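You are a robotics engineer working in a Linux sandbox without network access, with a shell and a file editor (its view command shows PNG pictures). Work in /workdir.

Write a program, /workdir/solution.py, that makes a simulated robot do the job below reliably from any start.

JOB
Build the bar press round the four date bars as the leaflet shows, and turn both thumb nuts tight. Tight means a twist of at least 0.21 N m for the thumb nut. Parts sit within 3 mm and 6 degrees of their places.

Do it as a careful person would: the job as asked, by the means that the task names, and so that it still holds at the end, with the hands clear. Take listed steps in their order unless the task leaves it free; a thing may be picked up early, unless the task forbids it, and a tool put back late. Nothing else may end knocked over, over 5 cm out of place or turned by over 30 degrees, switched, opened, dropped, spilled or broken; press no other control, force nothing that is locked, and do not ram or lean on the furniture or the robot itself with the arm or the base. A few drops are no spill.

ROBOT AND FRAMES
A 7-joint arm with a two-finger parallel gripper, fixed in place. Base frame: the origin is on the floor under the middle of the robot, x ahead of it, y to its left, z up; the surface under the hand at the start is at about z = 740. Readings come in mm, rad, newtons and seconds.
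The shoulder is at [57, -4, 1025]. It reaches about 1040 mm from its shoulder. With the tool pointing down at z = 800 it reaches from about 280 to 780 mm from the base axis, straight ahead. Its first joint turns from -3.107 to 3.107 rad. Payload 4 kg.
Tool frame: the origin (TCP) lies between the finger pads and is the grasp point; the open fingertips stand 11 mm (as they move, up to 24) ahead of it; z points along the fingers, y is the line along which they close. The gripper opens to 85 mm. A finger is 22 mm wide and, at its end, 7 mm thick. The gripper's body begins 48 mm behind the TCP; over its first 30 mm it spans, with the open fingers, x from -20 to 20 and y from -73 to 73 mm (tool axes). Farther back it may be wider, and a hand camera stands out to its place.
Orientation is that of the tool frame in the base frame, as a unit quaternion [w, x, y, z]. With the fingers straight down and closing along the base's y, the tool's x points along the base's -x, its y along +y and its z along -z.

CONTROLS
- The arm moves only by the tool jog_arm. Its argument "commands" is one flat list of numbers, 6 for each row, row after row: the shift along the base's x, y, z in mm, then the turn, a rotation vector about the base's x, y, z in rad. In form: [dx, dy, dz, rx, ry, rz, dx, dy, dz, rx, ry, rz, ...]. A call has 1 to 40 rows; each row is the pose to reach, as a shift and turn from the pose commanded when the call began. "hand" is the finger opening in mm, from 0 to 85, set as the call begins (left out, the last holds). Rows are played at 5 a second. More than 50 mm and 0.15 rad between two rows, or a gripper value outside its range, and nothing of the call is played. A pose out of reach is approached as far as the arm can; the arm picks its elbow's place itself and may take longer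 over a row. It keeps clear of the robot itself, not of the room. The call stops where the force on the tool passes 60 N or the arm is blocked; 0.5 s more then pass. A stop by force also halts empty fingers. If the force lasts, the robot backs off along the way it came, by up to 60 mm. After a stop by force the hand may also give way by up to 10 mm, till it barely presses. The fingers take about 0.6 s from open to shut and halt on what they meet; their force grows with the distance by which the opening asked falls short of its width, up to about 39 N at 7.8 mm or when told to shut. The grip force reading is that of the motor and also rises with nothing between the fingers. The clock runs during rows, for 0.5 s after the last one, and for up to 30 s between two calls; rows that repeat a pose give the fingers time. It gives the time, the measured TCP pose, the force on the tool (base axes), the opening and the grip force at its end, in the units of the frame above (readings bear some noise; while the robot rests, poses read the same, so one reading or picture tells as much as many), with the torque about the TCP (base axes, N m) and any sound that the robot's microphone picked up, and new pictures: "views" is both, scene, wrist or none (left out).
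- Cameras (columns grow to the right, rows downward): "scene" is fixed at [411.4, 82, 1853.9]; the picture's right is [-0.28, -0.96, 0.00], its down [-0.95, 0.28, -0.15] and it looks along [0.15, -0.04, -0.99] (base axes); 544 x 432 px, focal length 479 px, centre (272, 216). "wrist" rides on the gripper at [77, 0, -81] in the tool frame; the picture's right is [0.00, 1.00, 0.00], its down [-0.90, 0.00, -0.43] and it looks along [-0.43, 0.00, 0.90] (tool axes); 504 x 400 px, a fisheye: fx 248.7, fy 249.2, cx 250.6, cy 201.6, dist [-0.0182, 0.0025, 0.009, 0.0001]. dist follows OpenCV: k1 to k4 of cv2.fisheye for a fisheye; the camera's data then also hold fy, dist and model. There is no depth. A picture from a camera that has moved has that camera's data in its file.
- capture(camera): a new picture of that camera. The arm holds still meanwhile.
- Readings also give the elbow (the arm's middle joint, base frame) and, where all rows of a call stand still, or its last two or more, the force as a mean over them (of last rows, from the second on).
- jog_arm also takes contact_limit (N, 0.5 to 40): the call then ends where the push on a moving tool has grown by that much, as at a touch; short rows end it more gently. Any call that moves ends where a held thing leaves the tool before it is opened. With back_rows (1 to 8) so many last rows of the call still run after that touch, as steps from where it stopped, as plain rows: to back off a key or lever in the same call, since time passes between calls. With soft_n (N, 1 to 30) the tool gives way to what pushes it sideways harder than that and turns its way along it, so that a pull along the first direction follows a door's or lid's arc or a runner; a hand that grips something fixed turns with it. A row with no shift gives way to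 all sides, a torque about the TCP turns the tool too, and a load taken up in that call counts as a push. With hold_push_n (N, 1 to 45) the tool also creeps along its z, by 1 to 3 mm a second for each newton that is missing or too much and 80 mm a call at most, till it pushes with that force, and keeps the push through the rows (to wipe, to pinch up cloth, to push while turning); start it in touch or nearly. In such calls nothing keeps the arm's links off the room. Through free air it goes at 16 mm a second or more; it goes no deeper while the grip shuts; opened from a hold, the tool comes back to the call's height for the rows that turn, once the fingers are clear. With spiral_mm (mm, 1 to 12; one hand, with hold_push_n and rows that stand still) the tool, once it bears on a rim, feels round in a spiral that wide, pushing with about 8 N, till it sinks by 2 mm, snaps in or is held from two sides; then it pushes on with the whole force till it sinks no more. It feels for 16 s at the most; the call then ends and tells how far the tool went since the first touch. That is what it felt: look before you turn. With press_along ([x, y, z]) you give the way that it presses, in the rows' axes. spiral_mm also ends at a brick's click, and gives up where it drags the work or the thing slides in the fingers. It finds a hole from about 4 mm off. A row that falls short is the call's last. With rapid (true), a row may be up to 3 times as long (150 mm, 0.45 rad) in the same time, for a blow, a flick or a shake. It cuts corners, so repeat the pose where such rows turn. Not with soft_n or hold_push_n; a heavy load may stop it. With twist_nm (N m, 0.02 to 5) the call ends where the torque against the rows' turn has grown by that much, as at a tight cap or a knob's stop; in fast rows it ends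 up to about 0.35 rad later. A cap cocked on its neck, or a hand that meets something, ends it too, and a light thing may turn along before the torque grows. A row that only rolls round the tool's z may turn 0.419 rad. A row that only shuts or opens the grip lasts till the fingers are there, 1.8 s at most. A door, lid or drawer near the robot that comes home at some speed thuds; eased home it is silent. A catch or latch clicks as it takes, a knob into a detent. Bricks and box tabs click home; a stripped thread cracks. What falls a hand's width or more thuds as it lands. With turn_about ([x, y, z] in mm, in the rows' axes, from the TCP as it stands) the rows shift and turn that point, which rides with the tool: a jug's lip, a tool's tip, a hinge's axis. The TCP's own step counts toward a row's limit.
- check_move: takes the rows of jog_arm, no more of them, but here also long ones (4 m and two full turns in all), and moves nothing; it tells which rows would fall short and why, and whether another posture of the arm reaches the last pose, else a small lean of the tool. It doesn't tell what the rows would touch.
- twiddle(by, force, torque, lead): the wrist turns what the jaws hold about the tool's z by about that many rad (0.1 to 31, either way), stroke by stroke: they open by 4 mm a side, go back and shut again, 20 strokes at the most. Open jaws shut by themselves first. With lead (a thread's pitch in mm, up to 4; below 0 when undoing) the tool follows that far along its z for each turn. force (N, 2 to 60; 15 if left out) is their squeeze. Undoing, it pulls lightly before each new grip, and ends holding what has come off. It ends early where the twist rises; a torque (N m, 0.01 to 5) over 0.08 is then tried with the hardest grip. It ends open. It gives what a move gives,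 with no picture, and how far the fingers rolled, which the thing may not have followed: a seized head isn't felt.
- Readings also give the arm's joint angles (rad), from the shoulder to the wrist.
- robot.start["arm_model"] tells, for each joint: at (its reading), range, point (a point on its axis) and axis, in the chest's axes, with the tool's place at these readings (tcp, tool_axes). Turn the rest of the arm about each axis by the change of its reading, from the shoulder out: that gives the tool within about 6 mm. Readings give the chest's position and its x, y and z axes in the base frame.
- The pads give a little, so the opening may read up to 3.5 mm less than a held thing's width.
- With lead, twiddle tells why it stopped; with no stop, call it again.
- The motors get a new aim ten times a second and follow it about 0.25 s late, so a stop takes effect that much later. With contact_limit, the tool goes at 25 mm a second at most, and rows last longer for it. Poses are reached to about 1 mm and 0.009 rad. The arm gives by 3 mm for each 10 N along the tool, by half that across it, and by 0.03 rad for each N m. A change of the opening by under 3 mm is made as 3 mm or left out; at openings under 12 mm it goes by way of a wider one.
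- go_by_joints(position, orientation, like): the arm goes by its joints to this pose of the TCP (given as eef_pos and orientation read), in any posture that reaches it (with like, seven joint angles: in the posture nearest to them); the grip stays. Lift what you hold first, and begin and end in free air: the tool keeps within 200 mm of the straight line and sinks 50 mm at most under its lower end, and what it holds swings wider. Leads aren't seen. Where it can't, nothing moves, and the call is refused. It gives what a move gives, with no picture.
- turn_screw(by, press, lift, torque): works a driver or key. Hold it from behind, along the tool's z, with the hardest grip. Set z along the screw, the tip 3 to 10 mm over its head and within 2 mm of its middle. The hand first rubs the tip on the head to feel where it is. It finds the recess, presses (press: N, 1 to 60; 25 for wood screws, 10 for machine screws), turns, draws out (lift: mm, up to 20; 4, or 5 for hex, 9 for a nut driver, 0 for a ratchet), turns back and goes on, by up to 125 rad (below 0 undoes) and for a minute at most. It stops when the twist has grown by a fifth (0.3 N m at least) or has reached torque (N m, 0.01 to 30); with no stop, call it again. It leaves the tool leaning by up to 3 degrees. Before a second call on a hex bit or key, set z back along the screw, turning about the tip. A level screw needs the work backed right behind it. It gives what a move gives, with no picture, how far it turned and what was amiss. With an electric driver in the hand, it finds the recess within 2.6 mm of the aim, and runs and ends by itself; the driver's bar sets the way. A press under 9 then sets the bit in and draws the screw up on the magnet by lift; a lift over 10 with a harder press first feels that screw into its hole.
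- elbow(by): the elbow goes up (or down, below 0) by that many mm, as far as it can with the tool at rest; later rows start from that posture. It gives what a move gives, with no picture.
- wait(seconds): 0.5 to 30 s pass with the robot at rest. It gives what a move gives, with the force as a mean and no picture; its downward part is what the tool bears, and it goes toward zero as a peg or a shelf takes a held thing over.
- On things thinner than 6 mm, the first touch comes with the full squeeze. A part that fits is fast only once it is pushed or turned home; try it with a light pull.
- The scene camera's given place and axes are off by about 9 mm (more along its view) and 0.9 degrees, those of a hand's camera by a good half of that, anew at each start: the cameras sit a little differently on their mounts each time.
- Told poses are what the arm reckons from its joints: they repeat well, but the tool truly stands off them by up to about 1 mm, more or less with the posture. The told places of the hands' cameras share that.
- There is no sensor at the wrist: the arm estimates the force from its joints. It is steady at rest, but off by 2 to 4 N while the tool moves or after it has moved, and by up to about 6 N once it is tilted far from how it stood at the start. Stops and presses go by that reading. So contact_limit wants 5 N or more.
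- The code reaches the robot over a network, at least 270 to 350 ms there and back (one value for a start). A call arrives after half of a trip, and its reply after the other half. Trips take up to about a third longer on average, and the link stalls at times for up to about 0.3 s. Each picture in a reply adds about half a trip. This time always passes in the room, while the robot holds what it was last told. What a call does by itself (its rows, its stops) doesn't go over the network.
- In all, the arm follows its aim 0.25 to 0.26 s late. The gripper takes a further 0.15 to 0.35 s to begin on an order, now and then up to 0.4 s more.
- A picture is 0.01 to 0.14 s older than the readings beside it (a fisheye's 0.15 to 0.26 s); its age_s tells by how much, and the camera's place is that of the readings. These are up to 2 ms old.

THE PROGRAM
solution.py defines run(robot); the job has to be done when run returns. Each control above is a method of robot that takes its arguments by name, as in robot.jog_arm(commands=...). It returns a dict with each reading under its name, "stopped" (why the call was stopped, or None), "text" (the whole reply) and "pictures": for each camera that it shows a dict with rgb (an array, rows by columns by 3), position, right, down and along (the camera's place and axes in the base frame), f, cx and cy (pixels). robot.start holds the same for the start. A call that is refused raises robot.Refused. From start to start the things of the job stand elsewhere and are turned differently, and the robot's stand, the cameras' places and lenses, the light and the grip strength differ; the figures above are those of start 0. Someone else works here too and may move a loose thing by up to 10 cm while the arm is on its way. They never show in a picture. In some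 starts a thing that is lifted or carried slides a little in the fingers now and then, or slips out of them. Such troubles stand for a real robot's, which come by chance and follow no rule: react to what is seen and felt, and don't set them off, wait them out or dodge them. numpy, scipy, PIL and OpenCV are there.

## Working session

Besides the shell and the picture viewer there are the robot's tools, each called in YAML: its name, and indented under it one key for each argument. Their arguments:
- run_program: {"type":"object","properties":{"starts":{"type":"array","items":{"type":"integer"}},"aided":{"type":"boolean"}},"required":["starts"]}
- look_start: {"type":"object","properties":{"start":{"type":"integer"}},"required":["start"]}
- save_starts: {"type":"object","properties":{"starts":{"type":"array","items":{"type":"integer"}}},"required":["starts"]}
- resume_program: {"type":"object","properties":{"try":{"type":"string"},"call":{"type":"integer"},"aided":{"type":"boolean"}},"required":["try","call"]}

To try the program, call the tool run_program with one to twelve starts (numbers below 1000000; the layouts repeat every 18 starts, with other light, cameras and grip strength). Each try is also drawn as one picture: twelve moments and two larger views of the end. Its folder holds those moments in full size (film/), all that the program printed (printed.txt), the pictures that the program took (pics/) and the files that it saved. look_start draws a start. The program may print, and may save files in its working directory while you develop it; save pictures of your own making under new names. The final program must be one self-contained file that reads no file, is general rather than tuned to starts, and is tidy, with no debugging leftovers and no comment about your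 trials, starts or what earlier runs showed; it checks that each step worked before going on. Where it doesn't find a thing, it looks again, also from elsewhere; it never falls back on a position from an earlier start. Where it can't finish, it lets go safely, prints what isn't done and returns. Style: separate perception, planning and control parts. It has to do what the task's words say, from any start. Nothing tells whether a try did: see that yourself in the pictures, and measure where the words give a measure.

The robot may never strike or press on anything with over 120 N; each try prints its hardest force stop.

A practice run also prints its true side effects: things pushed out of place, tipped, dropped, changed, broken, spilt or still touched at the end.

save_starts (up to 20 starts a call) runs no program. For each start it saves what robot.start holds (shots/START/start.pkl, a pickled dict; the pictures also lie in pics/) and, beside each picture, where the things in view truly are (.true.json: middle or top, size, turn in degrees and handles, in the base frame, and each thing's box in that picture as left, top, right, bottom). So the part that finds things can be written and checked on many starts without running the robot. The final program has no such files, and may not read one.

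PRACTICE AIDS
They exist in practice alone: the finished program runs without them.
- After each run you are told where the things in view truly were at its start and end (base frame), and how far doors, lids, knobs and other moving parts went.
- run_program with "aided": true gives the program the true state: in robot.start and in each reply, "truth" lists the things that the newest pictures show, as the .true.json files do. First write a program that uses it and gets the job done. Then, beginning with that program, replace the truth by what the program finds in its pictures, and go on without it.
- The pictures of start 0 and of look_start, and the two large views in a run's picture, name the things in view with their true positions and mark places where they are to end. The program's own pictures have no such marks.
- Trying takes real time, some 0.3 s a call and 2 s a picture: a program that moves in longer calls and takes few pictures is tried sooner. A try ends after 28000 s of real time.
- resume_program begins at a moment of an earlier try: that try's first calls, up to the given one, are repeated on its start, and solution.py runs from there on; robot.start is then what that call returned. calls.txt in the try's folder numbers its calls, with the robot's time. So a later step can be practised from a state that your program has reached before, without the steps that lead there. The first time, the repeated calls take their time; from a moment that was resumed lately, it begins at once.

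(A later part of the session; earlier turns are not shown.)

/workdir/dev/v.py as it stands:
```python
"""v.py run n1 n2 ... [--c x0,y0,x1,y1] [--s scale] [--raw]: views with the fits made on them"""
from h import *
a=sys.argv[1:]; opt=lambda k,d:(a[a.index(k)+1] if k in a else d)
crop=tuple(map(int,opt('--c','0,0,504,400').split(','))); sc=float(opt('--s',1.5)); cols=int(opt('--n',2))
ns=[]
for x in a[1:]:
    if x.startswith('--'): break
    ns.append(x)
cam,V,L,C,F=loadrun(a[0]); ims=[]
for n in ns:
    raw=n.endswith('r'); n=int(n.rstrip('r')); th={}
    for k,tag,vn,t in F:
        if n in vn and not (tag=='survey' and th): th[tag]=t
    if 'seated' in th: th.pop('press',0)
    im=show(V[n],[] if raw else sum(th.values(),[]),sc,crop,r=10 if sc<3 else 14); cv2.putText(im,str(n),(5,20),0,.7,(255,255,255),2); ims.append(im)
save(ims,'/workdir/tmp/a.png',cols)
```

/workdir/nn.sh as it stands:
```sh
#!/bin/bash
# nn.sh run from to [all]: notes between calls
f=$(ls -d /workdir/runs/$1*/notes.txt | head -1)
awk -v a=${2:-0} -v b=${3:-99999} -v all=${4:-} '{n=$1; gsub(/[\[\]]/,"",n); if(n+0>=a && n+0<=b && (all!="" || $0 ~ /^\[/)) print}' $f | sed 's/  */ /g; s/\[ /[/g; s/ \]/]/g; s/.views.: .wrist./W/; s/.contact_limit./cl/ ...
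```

```bash
cd /workdir; W=170 ./nn.sh 022_start66 196 207 a; echo ......; W=170 ./nn.sh 022_start66 213 229 a; echo ....; W=170 ./nn.sh 022_start66 280 300 a
```

```text
 196 jog 569s [-18.83 -56.93 0.36] {W} -> [520.9, 51.2, 879.7] l[-0.51 -0.08] y-108.3 F[0.2, 1.8, 1.3] g32.8/0.1 q7 0.955 
[196] press True moved [0.08 0.14 0.1] base 523.4 113.3 791.2 y161.6 t0.1 s0.68
[196] speckle 20.0
[196] speckle 20.0
[196] SEATED bar 540.4 107.6 760.9 y-108.3 t0.1 s0.00 off [0. 0. 0.] | true d[1.36 -0.39 -0.09] y-20 t0
[196] ===== bar
 197 jog 573s [-90.62 512.95 -0.76] {W, 'hand': 60} -> [430.1, 564.0, 878.4] l[0.11 0.11] y179.9 F[0.2, -0.3, 0.6] g60.8/0.2 q7 -0.976 
 198 jog 576s [-0.27 -119.85 0.54] {W, 'hand': 60} -> [429.9, 443.9, 879.0] l[-0. -0.34] y179.8 F[-0.9, 0.5, 0.3] g60.8/0.2 q7 -0.866 
[198] settle bar 445.3 504.3 758.2 y179.9 t0.0 s0.82 | true d[0.29 0.29 0.24] y-90 t0
[198] plan cost 6.2 open 45 at [0. 0. 10.] lean 0.0 tool lean 0.0 27 None 1.1s
 199 jog 578s [15.39 60.38 -0.06] {'hand': 45.0} -> [445.4, 504.7, 878.8] l[-0.23 0.12] y179.8 F[-1.0, 0.9, 0.9] g44.5/0.1 q7 -0.906 
 200 jog 583s [-0.11 -0.42 -78.78] {W, cl: 8} -> [445.3, 504.3, 799.9] l[-0.11 0.] y179.8 F[1.2, 0.5, 1.4] g44.5/0.1 q7 -0.904 
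[200] settle bar 445.0 504.3 758.2 y179.7 t0.0 s0.76 | true d[-0. 0.3 0.17] y-90 t0
 201 jog 586s [-0.31 0.01 -17.96] {cl: 6} -> [445.6, 504.3, 781.9] l[0.34 0.34] y179.8 F[1.0, 0.4, 3.1] g44.5/0.0 q7 -0.897 
 202 jog 588s [0. 0. 0.] {'hand': 25.9} -> [445.7, 504.4, 782.3] l[0.34 0.34] y179.8 F[1.0, 0.3, 3.5] g26.5/2.0 q7 -0.897 
 203 jog 589s [0. 0. 20.] -> [445.6, 504.2, 801.9] l[0.34 0.34] y179.8 F[2.1, 0.8, 0.0] g26.5/1.5 q7 -0.899 
 204 jog 591s [0. 0. 88.76] -> [445.1, 504.3, 890.4] l[0.34 0.34] y179.8 F[0.7, 2.5, 1.2] g26.5/1.9 q7 -0.902 
 205 jog 595s [29.04 -373.8 0.21] {W} -> [473.6, 130.6, 890.8] l[-0.28 -0.2] y-108.0 F[0.1, 1.0, 0.9] g26.5/1.1 q7 0.773 
[205] held bar 473.5 130.1 866.7 y-108.1 t0.4 s0.56 d [0.13 -0.07 -0.01] [-0.02 0.14 0.21] | true d[-0.51 0.11 -0.32] y-18 t1
[205] press True moved [-0.02 0.29 -0.] base 523.4 113.6 791.2 y161.6 t0.1 s0.68
 206 jog 599s [0.61 0.08 -61.89] {W, cl: 8} -> [474.6, 130.8, 828.7] l[-0.55 0.17] y-108.0 F[-0.3, -0.1, 1.9] g26.5/1.1 q7 0.733 
[206] held bar 474.3 130.2 804.4 y-108.0 t0.1 s0.62 d [0.14 -0.14 0.15] [-0.04 0.3 0.1] | true d[0.25 0.24 0.43] y-18 t0
[206] press True moved [0.19 -0.32 0.29] base 523.5 113.3 791.5 y161.5 t0.1 s0.68
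 207 jog 601s [-0.12 -0.35 -8.39] {cl: 8} -> [474.7, 130.4, 820.3] l[-0.48 0.08] y-108.6 F[1.3, 0.3, 0.7] g26.5/1.2 q7 0.721 
......
 213 jog 612s [-18.42 -57.07 0.36] {W} -> [456.1, 73.2, 879.0] l[-0.45 0.24] y-108.0 F[0.9, 0.4, 1.6] g33.1/0.0 q7 0.887 
[213] press True moved [-0.25 0.1 -0.42] base 523.3 113.3 791.0 y161.6 t0.1 s0.68
[213] speckle 20.5
[213] speckle 21.0
[213] SEATED bar 473.9 129.8 760.7 y-108.2 t0.1 s0.00 off [0. 0. 0.] | true d[1.9 -1.18 -0.34] y-18 t0
[213] ===== bar
 214 jog 617s [151.31 549.5 8.96] {W, 'hand': 60} -> [607.4, 622.9, 888.1] l[18.66 -16.38] y-171.8 F[0.0, 0.8, 1.4] g60.5/0.1 q7 -0.693 
 215 jog 619s [17.48 -118.92 -4.59] {W, 'hand': 60} -> [624.5, 503.4, 884.1] l[8.03 -8.95] y-171.5 F[0.0, 0.2, 0.7] g60.5/0.0 q7 -0.567 
[215] settle bar 631.2 564.8 750.0 y5.7 t0.0 s0.64 | true d[0.16 -0.21 -4.] y97 t18
[215] plan cost 25.4 open 45 at [-0. 0. 15.] lean 24.0 tool lean 24.0 27 None 2.6s
 216 jog 624s [-8.8 59.85 -2.64] {'hand': 45.0} -> [615.4, 563.8, 880.7] l[2.33 -23.92] y-174.4 F[1.7, 0.5, 2.7] g45.2/0.1 q7 -0.827 
 217 jog 629s [0.3 -0.55 -90.79] {W, cl: 8} -> [616.6, 563.4, 790.1] l[2.36 -23.92] y-174.3 F[-1.4, 0.6, 3.6] g45.2/0.0 q7 -0.873 
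[217] settle bar 631.0 565.2 751.0 y5.5 t5.6 s0.61 | true d[-0.01 0.19 -3.05] y97 t18
[217] plan cost 28.9 open 47 at [-0. 0. 15.] lean 24.0 tool lean 24.0 27 None 2.2s
 218 jog 633s [0. 0. 91.38] -> [616.3, 563.2, 882.4] l[2.36 -23.92] y-174.3 F[1.6, 1.2, 2.7] g45.2/0.0 q7 -0.824 
 219 jog 634s [-1.77 1.49 -0.44] {'hand': 46.7} -> [614.7, 564.4, 882.0] l[2.42 -24.15] y-172.4 F[0.7, 0.3, 1.7] g45.2/0.0 q7 -0.799 
 220 jog 639s [-0.17 0.29 -89.89] {W, cl: 8} -> [614.7, 564.7, 791.6] l[1.97 -24.4] y-172.4 F[-0.7, 1.5, 4.0] g45.2/0.1 q7 -0.852 
[220] settle bar 631.0 565.3 750.1 y4.9 t0.0 s0.56 | true d[-0.01 0.33 -3.91] y97 t18
[220] plan cost 25.4 open 45 at [-0. 0. 15.] lean 24.0 tool lean 24.0 27 None 2.5s
 221 jog 644s [0. 0. 90.46] -> [614.3, 565.1, 881.5] l[1.97 -24.4] y-172.4 F[0.6, 0.5, 2.9] g45.2/0.1 q7 -0.801 
 222 jog 645s [1.21 -1.08 -0.03] {'hand': 45.0} -> [615.8, 563.9, 881.9] l[2.12 -23.94] y-174.8 F[0.5, 0.6, 3.7] g45.2/0.0 q7 -0.833 
 223 jog 650s [-0.29 0.12 -91.9] {W, cl: 8} -> [615.7, 564.0, 789.6] l[1.93 -23.96] y-175.2 F[-0.3, -1.1, 4.4] g45.2/0.0 q7 -0.892 
[223] settle bar 631.4 565.1 752.0 y6.4 t11.9 s0.62 | true d[0.41 0.09 -1.96] y97 t18
 224 jog 652s [5.52 5.51 -11.41] {cl: 6} -> [618.4, 566.2, 780.5] l[-6.14 -25.22] y-172.1 F[0.5, 1.2, 2.8] g45.2/0.2 q7 -0.822 
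 225 jog 654s [0. 0. 0.] {'hand': 25.9} -> [618.5, 566.5, 780.9] l[-5.9 -25.12] y-171.5 F[-1.0, 2.2, 2.2] g26.1/0.0 q7 -0.813 stopped in row 4: the held thing left the to
 226 jog 656s [0. 0. 0.] {W} -> [618.5, 566.6, 780.9] l[-5.9 -25.12] y-171.5 F[-1.0, 2.4, 2.0] g25.7/0.1 q7 -0.813 
[226] held bar 632.1 563.8 752.3 y6.5 t9.1 s0.54 d [0.42 -0.37 0.19] [0.12 0.06 0.01] | true d[0.05 -0.16 2.25] y96 t0
 227 jog 658s [0. 0. 20.] -> [618.1, 566.1, 800.9] l[-5.89 -25.23] y-171.5 F[-0.6, 0.8, 2.8] g25.7/0.1 q7 -0.803 
 228 jog 659s [0. 0. 0.] {W} -> [618.0, 566.1, 800.7] l[-5.89 -25.23] y-171.5 F[-0.5, 0.8, 2.8] g25.7/0.0 q7 -0.803 
[228] held bar 630.5 563.0 771.9 y6.7 t9.1 s0.21 d [-0.68 -0.12 -0.12] [0.14 -0.02 -0.15] | true d[-1.52 -1.03 21.94] y96 t0
[228] TROUBLE the bar isn't held as it should be (opening 25.7 mm)
[228] held bar 630.5 563.0 771.9 y6.7 t9.1 s0.21 d [-0.68 -0.12 -0.12] [0.14 -0.02 -0.15] | true d[-1.52 -1.03 21.94] y96 t0
 229 jog 661s [0. 0. 84.63] -> [618.2, 566.4, 885.6] l[-0.14 -29.42] y-170.2 F[0.6, 0.1, 2.8] g25.7/0.1 q7 -0.733 
....
 280 jog 846s [-19.17 -57.19 0.64] {W} -> [504.8, 56.7, 879.5] l[0.28 0.2] y-108.6 F[0.9, 1.3, 1.9] g85.0/0.0 q7 1.07 
[280] press True moved [0.2 -0.27 0.35] base 523.4 113.2 791.2 y161.5 t0.1 s0.68
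[280] fallen bar 504.3 142.2 765.9 y-19.1 t47.6 s0.38 c0.35 | true d[-3.71 23.2 4.91] y-18 t0
[280] loose 10 [352. -449.] [763. 602.5] mat 549.4 419.2 743.9 y-0.2 t0.0 s0.61; mat 548.2 -163.3 743.9 y12.1 t0.0 s0.66; rack 558.1 419.7 752.9 y90.0 t0.0 s0.71; base 52
[280] ===== bar
 281 jog 866s [105.93 564.12 8.73] {W, 'hand': 60} -> [610.2, 621.0, 888.5] l[18.86 -16.76] y-174.4 F[0.3, 1.5, 3.1] g60.5/0.1 q7 -0.681 
 282 jog 868s [12.12 -119.62 -5.01] {W, 'hand': 60} -> [622.6, 501.0, 882.7] l[7.54 -8.48] y-174.4 F[0.6, -0.1, 2.6] g60.5/0.0 q7 -0.571 
[282] settle bar 632.4 564.2 749.6 y6.1 t0.0 s0.67 | true d[0.37 0.22 -0.44] y96 t0
[282] plan cost 25.3 open 45 at [-0. 0. 15.] lean 24.0 tool lean 24.0 27 None 2.6s
 283 jog 873s [-5.68 61.56 -1.22] {'hand': 45.0} -> [616.5, 562.9, 881.3] l[2.51 -23.79] y-174.0 F[-1.2, 0.2, 3.3] g45.2/0.0 q7 -0.768 
 284 jog 878s [0.42 -0.34 -91.83] {W, cl: 8} -> [617.3, 562.4, 789.5] l[2.63 -23.79] y-174.0 F[-0.7, -0.3, 3.9] g45.2/0.1 q7 -0.803 
[284] settle bar 631.2 564.1 750.0 y5.9 t0.0 s0.64 | true d[-0.77 0.12 0.01] y96 t0
 285 jog 880s [4.31 0.73 -12.78] {cl: 6} -> [621.6, 563.1, 776.6] l[2.63 -23.79] y-174.0 F[-0.8, 1.8, 4.0] g45.2/0.1 q7 -0.805 
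 286 jog 882s [0. 0. 0.] {'hand': 25.9} -> [621.5, 563.1, 776.7] l[2.63 -23.79] y-174.0 F[-0.7, 1.8, 4.1] g26.5/0.1 q7 -0.805 
 287 jog 884s [0. 0. 20.] -> [621.4, 562.8, 796.8] l[2.63 -23.79] y-174.0 F[-0.7, 0.9, 3.4] g26.5/0.1 q7 -0.798 
 288 jog 886s [0. 0. 96.38] -> [621.4, 563.0, 893.5] l[2.63 -23.79] y-174.0 F[-0.6, 1.7, 4.5] g26.5/0.1 q7 -0.763 
 289 jog 890s [-50.97 -475.9 -0.3] {W} -> [570.3, 86.9, 893.1] l[22.99 -7.74] y-108.2 F[-0.1, 2.1, 4.3] g26.5/0.1 q7 1.377 
[289] held bar 573.5 96.5 866.5 y71.8 t0.4 s0.03 d [0.12 -0.04 -0.] [0.03 0.01 -0.03] | ?
[289] TROUBLE the bar doesn't show in the hand
[289] PUT ASIDE
 290 jog 896s [-58.08 -85.9 0.04] {W} -> [512.6, 1.0, 893.3] l[0.23 -24.01] y180.0 F[0.9, 0.8, 2.8] g26.5/0.1 q7 0.199 
[290] held bar 522.1 1.1 866.6 y0.1 t0.2 s0.03 d [-0.21 -0.02 -0.11] [0.02 -0.03 -0.02] | ?
 291 jog 902s [-0.38 0. -106.61] {W, cl: 8} -> [512.1, 1.6, 786.8] l[-0.23 -24.13] y-180.0 F[0.0, 0.6, 3.2] g26.5/0.1 q7 0.227 
[291] held bar 521.9 1.5 760.1 y0.0 t0.3 s0.02 d [-0.04 0. -0.03] [0. -0.01 -0.01] | ?
 292 jog 904s [0.12 -0.6 -7.11] {cl: 8} -> [511.4, 0.7, 778.9] l[-0.23 -23.54] y-180.0 F[-0.2, 0.5, 3.1] g26.5/0.1 q7 0.225 
 293 jog 906s [0. 0. -2.] {cl: 5} -> [512.1, 1.0, 778.1] l[-0.23 -23.54] y-180.0 F[-0.9, 1.2, 3.1] g26.5/0.1 q7 0.225 
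 294 jog 908s [0. 0. 0.] {'hand': 33.0} -> [512.0, 1.0, 778.1] l[-0.23 -23.54] y-180.0 F[-0.9, 1.2, 3.0] g33.1/0.0 q7 0.225 
 295 jog 910s [0. 0. 103.47] -> [512.4, 1.0, 881.6] l[-0.23 -23.54] y-180.0 F[0.3, 1.3, 2.9] g33.1/0.1 q7 0.197 
 296 jog 912s [-67.33 87.32 103.] {W, 'hand': 85} -> [444.6, 87.4, 984.1] l[0.23 -0.23] y179.7 F[1.2, 2.0, 2.1] g85.0/0.0 q7 -0.148 
 297 jog 915s [0.47 260.92 0.5] {W, 'hand': 85} -> [445.0, 349.3, 984.1] l[-0.11 -0.] y-179.5 F[0.0, 2.2, 2.0] g85.0/0.1 q7 -0.663 
 298 jog 918s [203.43 -19.09 -2.69] {W, 'hand': 85} -> [648.8, 329.3, 982.0] l[1.49 -2.41] y179.9 F[0.4, 1.4, 1.1] g85.0/0.0 q7 -0.469 
 299 jog 921s [26.27 -240.98 2.6] {W, 'hand': 85} -> [674.7, 88.7, 984.5] l[-0.34 -0.11] y180.0 F[0.7, 0.5, 2.6] g85.0/0.1 q7 -0.091 
 300 jog 924s [0.37 -240.38 0.1] {W, 'hand': 85} -> [675.4, -152.0, 984.1] l[0.11 0.23] y179.9 F[-1.6, 0.4, 2.3] g85.0/0.1 q7 0.298 
```

```bash
cd /workdir; for r in runs/021_start* runs/022_start*; do echo -n "$(basename $r): "; grep -A1 "'hand': 25.9" $r/notes.txt | grep -o " g[0-9.]*/[0-9.]*" | tr -d '\n' | cut -c1-330; echo; done
```

```text
021_start54:  g26.8/1.3 g26.8/1.6 g26.5/2.2 g26.5/2.2 g26.5/1.4 g26.5/0.8 g26.8/0.1 g26.8/0.9

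021_start57:  g26.5/1.6 g26.5/1.0 g26.7/0.7 g26.7/1.5 g26.5/0.8 g26.5/1.7 g26.7/1.0 g26.7/1.2

021_start58:  g26.9/1.0 g26.9/0.8 g26.5/2.7 g26.5/2.2 g26.5/1.3 g26.5/1.1 g26.9/0.6 g26.9/0.7

021_start59:  g26.8/1.3 g26.8/0.3 g26.4/1.9 g26.4/1.3 g26.8/1.1 g26.8/0.6 g26.4/2.3 g26.4/1.8

021_start60:  g26.8/1.0 g26.8/0.9 g26.4/1.8 g26.4/2.2 g26.8/0.5 g26.8/1.1 g26.4/2.3 g26.4/1.6

021_start62:  g26.8/1.2 g26.8/0.4 g26.5/2.2 g26.5/2.5 g26.5/0.6 g26.5/1.3 g26.8/0.4 g26.8/1.1

021_start65:  g26.5/2.1 g26.5/2.0 g26.8/1.3 g26.8/1.1 g26.5/1.3 g26.5/1.1 g26.8/1.3 g26.8/1.5

021_start66:  g26.5/1.7 g26.5/1.2 g26.9/0.6 g26.9/0.7 g26.5/1.1 g26.5/1.8 g28.1/6.2 g27.7/5.2

021_start67:  g26.7/1.0 g26.7/1.2 g26.4/1.4 g26.4/1.9 g26.7/0.8 g26.7/0.9 g26.4/1.9 g26.4/1.8

021_start68: 
021_start70:  g26.8/0.6 g26.8/0.7 g26.4/1.9 g26.4/1.3 g26.8/0.6 g26.8/0.9 g26.4/1.2 g26.4/1.3

021_start71:  g26.8/0.3 g26.8/0.8 g26.4/1.5 g26.4/2.0 g26.8/0.6 g26.8/0.4 g27.2/3.0 g27.2/3.2

022_start54: 
022_start57:  g26.5/1.4 g26.5/1.4 g26.7/0.5 g26.7/0.6 g26.5/1.1 g26.5/1.3 g26.7/1.5 g26.7/1.0

022_start58:  g26.9/0.6 g26.9/0.5 g26.5/1.8 g26.5/1.4 g26.5/0.7 g26.5/2.0 g26.5/1.6 g26.5/1.3 g26.9/0.8 g26.9/1.3 g26.9/1.1 g26.9/0.5 g26.9/1.5 g26.9/1.2 g26.5/1.9 g26.5/1.4 g26.5/2.3 g26.5/1.6 g26.9/1.0 g26.9/0.9

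022_start59:  g26.8/0.5 g26.8/0.8 g26.4/1.4 g26.4/1.9 g26.8/0.8 g26.8/0.8 g26.4/2.2 g26.4/2.0

022_start60:  g26.8/1.3 g26.8/0.7 g26.8/1.0 g26.8/1.2 g26.8/1.2 g26.8/0.8 g26.8/1.0 g26.8/1.0 g26.4/1.9 g26.4/1.7 g26.8/0.9 g26.8/0.8 g26.4/1.9 g26.4/1.9

022_start62:  g28.1/4.3 g28.1/4.1 g26.8/1.1 g26.8/0.8 g26.5/2.0 g26.5/2.1 g26.5/1.1 g26.5/1.3

022_start65:  g26.8/0.6 g26.8/0.7 g26.5/1.3 g26.5/1.5 g26.8/0.9 g26.8/1.1 g26.5/1.5 g26.5/1.0

022_start66:  g26.5/2.1 g26.5/1.8 g26.9/0.6 g26.9/1.1 g26.5/2.0 g26.5/1.5 g26.1/0.0 g25.7/0.1 g26.1/0.1 g26.1/0.0 g26.1/0.1 g26.1/0.1 g26.5/0.1 g26.5/0.1 g26.5/0.1 g26.5/0.0 g26.5/0.4 g26.5/0.0 g26.5/0.1 g26.5/0.2 g26.5/0.0 g26.5/0.0 g26.5/0.1 g26.5/0.0 g26.5/1.3 g25.7/0.2 g26.1/0.1 g26.1/0.1 g26.5/0.0 g26.5/0.0 g26.5/0.0 g26.5/0.1 g26.5/0.1

022_start67:  g26.7/0.6 g26.7/0.7 g26.4/1.0 g26.4/0.9 g26.7/1.0 g26.7/0.6 g26.4/1.4 g26.4/1.3 g26.4/1.7 g26.4/2.2 g29.1/0.1 g26.4/0.1 g26.4/0.0 g26.4/0.2 g26.4/0.0 g26.4/0.0 g26.4/0.1 g26.4/0.2 g26.4/0.1 g26.4/0.1 g26.4/0.0 g26.4/0.0 g26.4/0.1 g26.4/0.1 g26.4/0.1 g26.4/0.0 g26.7/0.2 g26.7/0.1 g25.7/0.0 g25.7/0.1 g26.4/0.0 g26.0/0.2 g26.0/0.0

022_start68: 
022_start70: 
022_start71:  g26.4/1.4 g26.4/1.2 g26.8/1.1 g26.8/1.1 g26.4/1.1 g26.4/1.0 g26.0/0.0 g26.8/0.6 g28.3/1.4 g26.4/0.1 g26.8/0.8 g26.4/0.0 g26.8/1.8 g26.0/0.1 g26.8/0.8 g26.4/0.0 g26.8/0.4 g26.4/0.1 g26.8/0.6 g26.4/0.0 g30.0/0.0 g26.8/1.1 g26.4/0.0 g26.8/0.8 g26.4/0.1 g26.4/1.8 g25.6/0.0 g26.8/1.1 g26.0/0.0 g26.8/2.2 g26.0/0.0 g26.8/1.5 g26.0/0.1
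grep: runs/022_start68/notes.txt: No such file or directory
grep: runs/022_start70/notes.txt: No such file or directory
```

```bash
cd /workdir; for r in runs/01[0-9]_start* runs/020*; do s=$(grep -A1 "'hand': 2[3-6]\.[0-9]}" $r/notes.txt | grep -o "'hand': 2[3-6]\.[0-9]\| g[0-9.]*/[0-9.]*" | tr -d '\n' | sed "s/'hand'://g" | cut -c1-200); [ -n "$s" ] && echo "$(basename $r): $s"; done | tail -40; ls runs/021_start54
```

```text
014_start4:  24.3 g25.6/5.3 g25.6/5.3 24.3 g25.6/5.9 g25.6/6.9 24.3 g25.6/5.1 g25.6/4.9 24.3 g24.0/0.0
014_start7:  24.3 g26.1/3.9 g26.1/4.0 24.3 g25.5/5.4 g25.5/5.1 24.3 g26.1/4.4 g26.1/4.1 24.3 g27.3/9.7 g27.3/9.5
015_start3:  24.3 g26.1/3.8 g26.1/4.1 24.3 g26.1/3.9 g26.1/4.4 24.3 g26.1/4.0 g26.1/3.3 24.3 g26.1/4.5 g26.1/3.9 24.0 g23.7/0.1 g23.7/0.1 24.0 g23.7/0.1 g23.7/0.0 24.0 g23.7/0.0 g23.7/0.0 24.0 g23.7/0.0 g23.7/0.1
015_start6:  24.3 g25.8/3.4 g25.8/3.8 24.3 g25.5/4.8 g25.5/4.5 24.3 g25.8/3.3 g25.8/2.8 24.3 g26.2/5.0 g26.2/4.7 24.0 g23.9/0.1 g23.9/0.2 24.0 g23.9/0.0 g23.9/0.1 24.0 g23.9/0.0 g23.9/0.1 24.0 g23.9/0.0 g23.9/0.0
016_start37:  24.3 g25.9/4.2 g25.9/4.2 24.3 g25.9/3.6 g25.9/3.4 24.3 g26.2/3.8 g26.2/4.0 24.3 g27.3/7.7 g27.3/7.6 24.3 g25.9/3.7 g25.9/3.8 24.0 g24.1/0.3 g24.1/0.0 24.0 g24.1/0.0 g24.1/0.0 24.0 g24.1/0.0 g24.1/0.2
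016_start38:  24.3 g25.6/6.4 g25.6/6.7 24.3 g25.9/4.4 g25.9/3.7 24.3 g25.6/4.7 g25.6/5.5 24.3 g25.6/5.7 g25.6/5.1 24.0 g24.1/0.1 g24.1/0.0 24.0 g24.1/0.0 g24.1/0.0 24.0 g24.1/0.0 g24.1/0.0 24.0 g24.1/0.1 g24.1/0.0
016_start43:  24.3 g26.0/4.0 g26.0/3.8 24.3 g25.6/6.2 g25.6/6.5 24.3 g26.5/5.8 g26.5/5.9 24.3 g27.5/14.1 g27.5/13.8 24.0 g23.9/0.0 g23.9/0.0 24.0 g23.9/0.2 g23.9/0.1
016_start45:  24.3 g26.0/4.3 g26.0/4.3 24.3 g26.0/3.9 g26.0/4.2 24.3 g26.0/3.9 g26.0/3.7 24.3 g26.0/3.4 g26.0/3.4 24.0 g23.9/0.1 g23.6/0.0 24.0 g23.9/0.0 g23.9/0.0 24.0 g23.9/0.0 g23.9/0.1 24.0 g23.6/0.0 g23.6/0.0
016_start46:  24.3 g25.9/3.8 g25.6/4.6 24.3 g25.9/3.3 g25.9/3.1 24.3 g25.9/3.9 g25.9/3.2 26.0 g25.9/0.1 g25.9/0.0 24.3 g25.9/3.9 g25.9/3.8 24.0 g24.0/0.1 g24.0/0.0 24.0 g24.0/0.2 g24.0/0.1 24.0 g24.0/0.1 g24.0/0.0
016_start48:  24.3 g23.9/0.0 24.3 g24.3/0.1 24.3 g25.6/4.8 g25.6/4.6 24.3 g24.3/0.0 24.3 g24.3/0.0 24.3 g25.6/5.7 g25.6/6.2 24.3 g24.3/0.1 24.3 g24.3/0.1 24.3 g27.2/9.4 g27.2/8.5 24.3 g23.9/0.1 24.3 g23.9/0.5 24.3
016_start51:  24.3 g25.6/5.0 g25.6/5.0 24.3 g25.9/5.0 g25.6/5.0 24.3 g25.9/4.0 g25.9/4.2 24.3 g25.9/4.3 g25.9/4.2 24.0 g23.8/0.0 g23.8/0.1 24.0 g23.8/0.0 g23.8/0.1 24.0 g23.8/0.0 g23.8/0.0
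018_start36:  24.3 g25.9/3.1 g44.8/0.0 24.3 g25.9/3.1 g44.8/0.2 24.3 g25.9/4.6 g45.4/0.1 24.3 g25.9/4.4 g45.4/0.1 24.3 g25.9/4.5 g45.4/0.2 24.3 g25.9/4.2 g45.4/0.1 24.3 g25.9/4.4 g45.4/0.1 24.3 g25.9/4.1 g45.4/0.0
018_start4:  24.3 g25.6/4.9 g45.6/0.1 24.3 g25.6/6.7 g45.1/0.1 24.3 g25.6/5.0 g45.1/0.0 24.3 g34.4/0.0 g45.6/0.0 24.3 g24.3/0.1 g21.6/0.0 24.3 g25.6/7.6 g45.1/0.0 24.3 g25.6/5.1 g45.1/0.0 24.3 g25.3/7.7 g44.8/0.1
018_start48:  24.3 g25.6/4.8 g45.2/0.1 24.3 g25.6/4.7 g45.6/0.0 24.3 g26.0/3.9 g45.6/0.0 24.3 g26.0/4.8 g45.6/0.1 24.3 g26.0/4.3 g45.6/0.1 24.3 g26.0/3.8 g45.6/0.1 24.3 g26.0/4.0 g45.6/0.0 24.3 g26.0/4.3 g45.6/0.1
019_start22:  24.7 g25.0/0.0 g39.8/0.1 24.3 g25.7/4.3 g36.3/0.1 24.3 g26.1/4.6 g36.3/0.1 24.3 g26.1/4.2 g36.3/0.0 24.3 g26.1/3.4 g36.3/0.1 24.3 g26.1/4.8 g36.3/0.1 24.3 g26.1/4.6 g36.7/0.1 24.3 g26.1/4.2 g36.3/0.1
019_start3:  24.7 g25.2/0.1 g39.9/0.1 24.3 g26.1/4.5 g36.3/0.1 24.3 g26.1/4.5 g36.3/0.2 24.3 g26.1/4.5 g36.3/0.1 24.3 g26.1/4.5 g36.3/0.1 24.3 g26.1/4.0 g36.3/0.1 24.3 g26.1/4.4 g36.3/0.1 24.3 g26.1/4.3 g36.3/0.1
019_start4:  24.7 g25.6/5.8 g33.3/0.1 24.7 g25.6/6.7 g33.3/0.0 24.7 g27.2/0.1 g40.0/0.2 24.3 g25.6/7.1 g36.0/0.1 24.3 g25.6/5.2 g36.5/0.1 24.3 g24.0/0.0 g40.0/0.0 24.3 g25.6/5.5 g36.5/0.1 24.3 g24.8/0.1 g40.0/0.1
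020_start4:  25.9 g26.9/0.8 g40.3/0.0 25.9 g26.4/2.0 g40.0/0.1 25.9 g26.4/1.3 g40.3/0.0 25.9 g26.4/2.2 g40.0/0.1 25.9 g25.6/5.5 g40.3/0.1 25.9 g26.9/1.0 g40.8/0.1 25.9 g26.4/2.2 g40.0/0.1 25.9 g26.9/1.2 g40.3/0.0
calls.txt
dbg.pkl
film
film.png
log.pkl
notes.txt
pics
printed.txt
solution.pygrep: runs/010_start3/notes.txt: No such file or directory
grep: runs/011_start18/notes.txt: No such file or directory
grep: runs/011_start19/notes.txt: No such file or directory
grep: runs/011_start20/notes.txt: No such file or directory
grep: runs/011_start22/notes.txt: No such file or directory
grep: runs/011_start25/notes.txt: No such file or directory
grep: runs/011_start26/notes.txt: No such file or directory
grep: runs/011_start27/notes.txt: No such file or directory
grep: runs/011_start28/notes.txt: No such file or directory
grep: runs/011_start30/notes.txt: No such file or directory
grep: runs/011_start31/notes.txt: No such file or directory
grep: runs/011_start33/notes.txt: No such file or directory
grep: runs/011_start35/notes.txt: No such file or directory
```

```bash
cd /workdir; python dev/v.py 022_start66 226r 228r 284r 282r --s 1.3; grep -n "'hand': 25.9" runs/022_start66/notes.txt | cut -c1-200 | tail -16 | sed 's/  */ /g'
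```

```text
376: 225 jog 654s [0. 0. 0.] {'hand': 25.9} -> [618.5, 566.5, 780.9] l[ -5.9 -25.12] y-171.5 F[-1.0, 2.2, 2.2] g26.1/0.0 q7 -0.813 stopped in row 4: the held thing left the tool; the commanded pose
407: 245 jog 730s [0. 0. 0.] {'hand': 25.9} -> [623.4, 562.6, 776.3] l[ 2.6 -23.79] y-174.1 F[-0.6, 0.8, 2.9] g26.1/0.1 q7 -0.768 
438: 265 jog 806s [0. 0. 0.] {'hand': 25.9} -> [623.0, 562.8, 776.9] l[ 2.42 -23.8 ] y-173.9 F[1.1, 1.7, 2.3] g26.1/0.1 q7 -0.792 
471: 286 jog 882s [0. 0. 0.] {'hand': 25.9} -> [621.5, 563.1, 776.7] l[ 2.63 -23.79] y-174.0 F[-0.7, 1.8, 4.1] g26.5/0.1 q7 -0.805 
508: 311 jog 977s [0. 0. 0.] {'hand': 25.9} -> [623.3, 562.7, 776.3] l[ 2.47 -23.8 ] y-174.3 F[-0.7, 0.5, 3.4] g26.5/0.1 q7 -0.85 
545: 336 jog 1075s [0. 0. 0.] {'hand': 25.9} -> [622.8, 563.7, 777.5] l[ 2.74 -23.91] y-173.5 F[1.0, 0.6, 5.2] g26.5/0.4 q7 -0.88 
582: 361 jog 1172s [0. 0. 0.] {'hand': 25.9} -> [622.6, 563.6, 776.9] l[ 2.6 -23.92] y-173.7 F[0.7, 0.0, 4.0] g26.5/0.1 q7 -0.918 
619: 386 jog 1270s [0. 0. 0.] {'hand': 25.9} -> [622.0, 564.3, 777.1] l[ 2.84 -24.13] y-173.7 F[-1.2, 0.6, 4.2] g26.5/0.0 q7 -0.958 
656: 411 jog 1369s [0. 0. 0.] {'hand': 25.9} -> [621.3, 564.7, 777.0] l[ 2.4 -23.8] y-174.0 F[-0.2, 0.1, 3.8] g26.5/0.1 q7 -1.016 
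693: 436 jog 1467s [0. 0. 0.] {'hand': 25.9} -> [620.9, 566.9, 773.4] l[ -5.19 -25.14] y-174.1 F[0.4, 0.8, 3.6] g26.5/1.3 q7 -0.906 
722: 455 jog 1568s [0. 0. 0.] {'hand': 25.9} -> [622.7, 564.4, 777.6] l[ 2.4 -23.69] y-175.1 F[0.1, 0.7, 3.6] g26.1/0.1 q7 -1.045 
755: 476 jog 1675s [0. 0. 0.] {'hand': 25.9} -> [621.6, 564.6, 778.1] l[ 2.12 -23.94] y-174.8 F[1.3, 2.6, 3.5] g26.5/0.0 q7 -1.051 
792: 501 jog 1806s [0. 0. 0.] {'hand': 25.9} -> [621.4, 565.1, 778.0] l[ 1.89 -24.07] y-175.4 F[0.4, 0.6, 3.8] g26.5/0.0 q7 -1.08 
829: 526 jog 1934s [0. 0. 0.] {'hand': 25.9} -> [622.9, 565.3, 777.4] l[ 1.86 -23.97] y-175.5 F[-0.3, 0.8, 3.8] g26.5/0.1 q7 -1.079 
866: 551 jog 2071s [0. 0. 0.] {'hand': 25.9} -> [622.0, 564.7, 777.2] l[ 1.79 -23.96] y-175.3 F[0.8, 0.7, 4.6] g26.5/0.0 q7 -1.089 
903: 576 jog 2206s [0. 0. 0.] {'hand': 25.9} -> [622.5, 564.8, 776.9] l[ 2. -23.84] y-174.8 F[2.1, 1.3, 4.2] g26.5/0.2 q7 -1.089 
```

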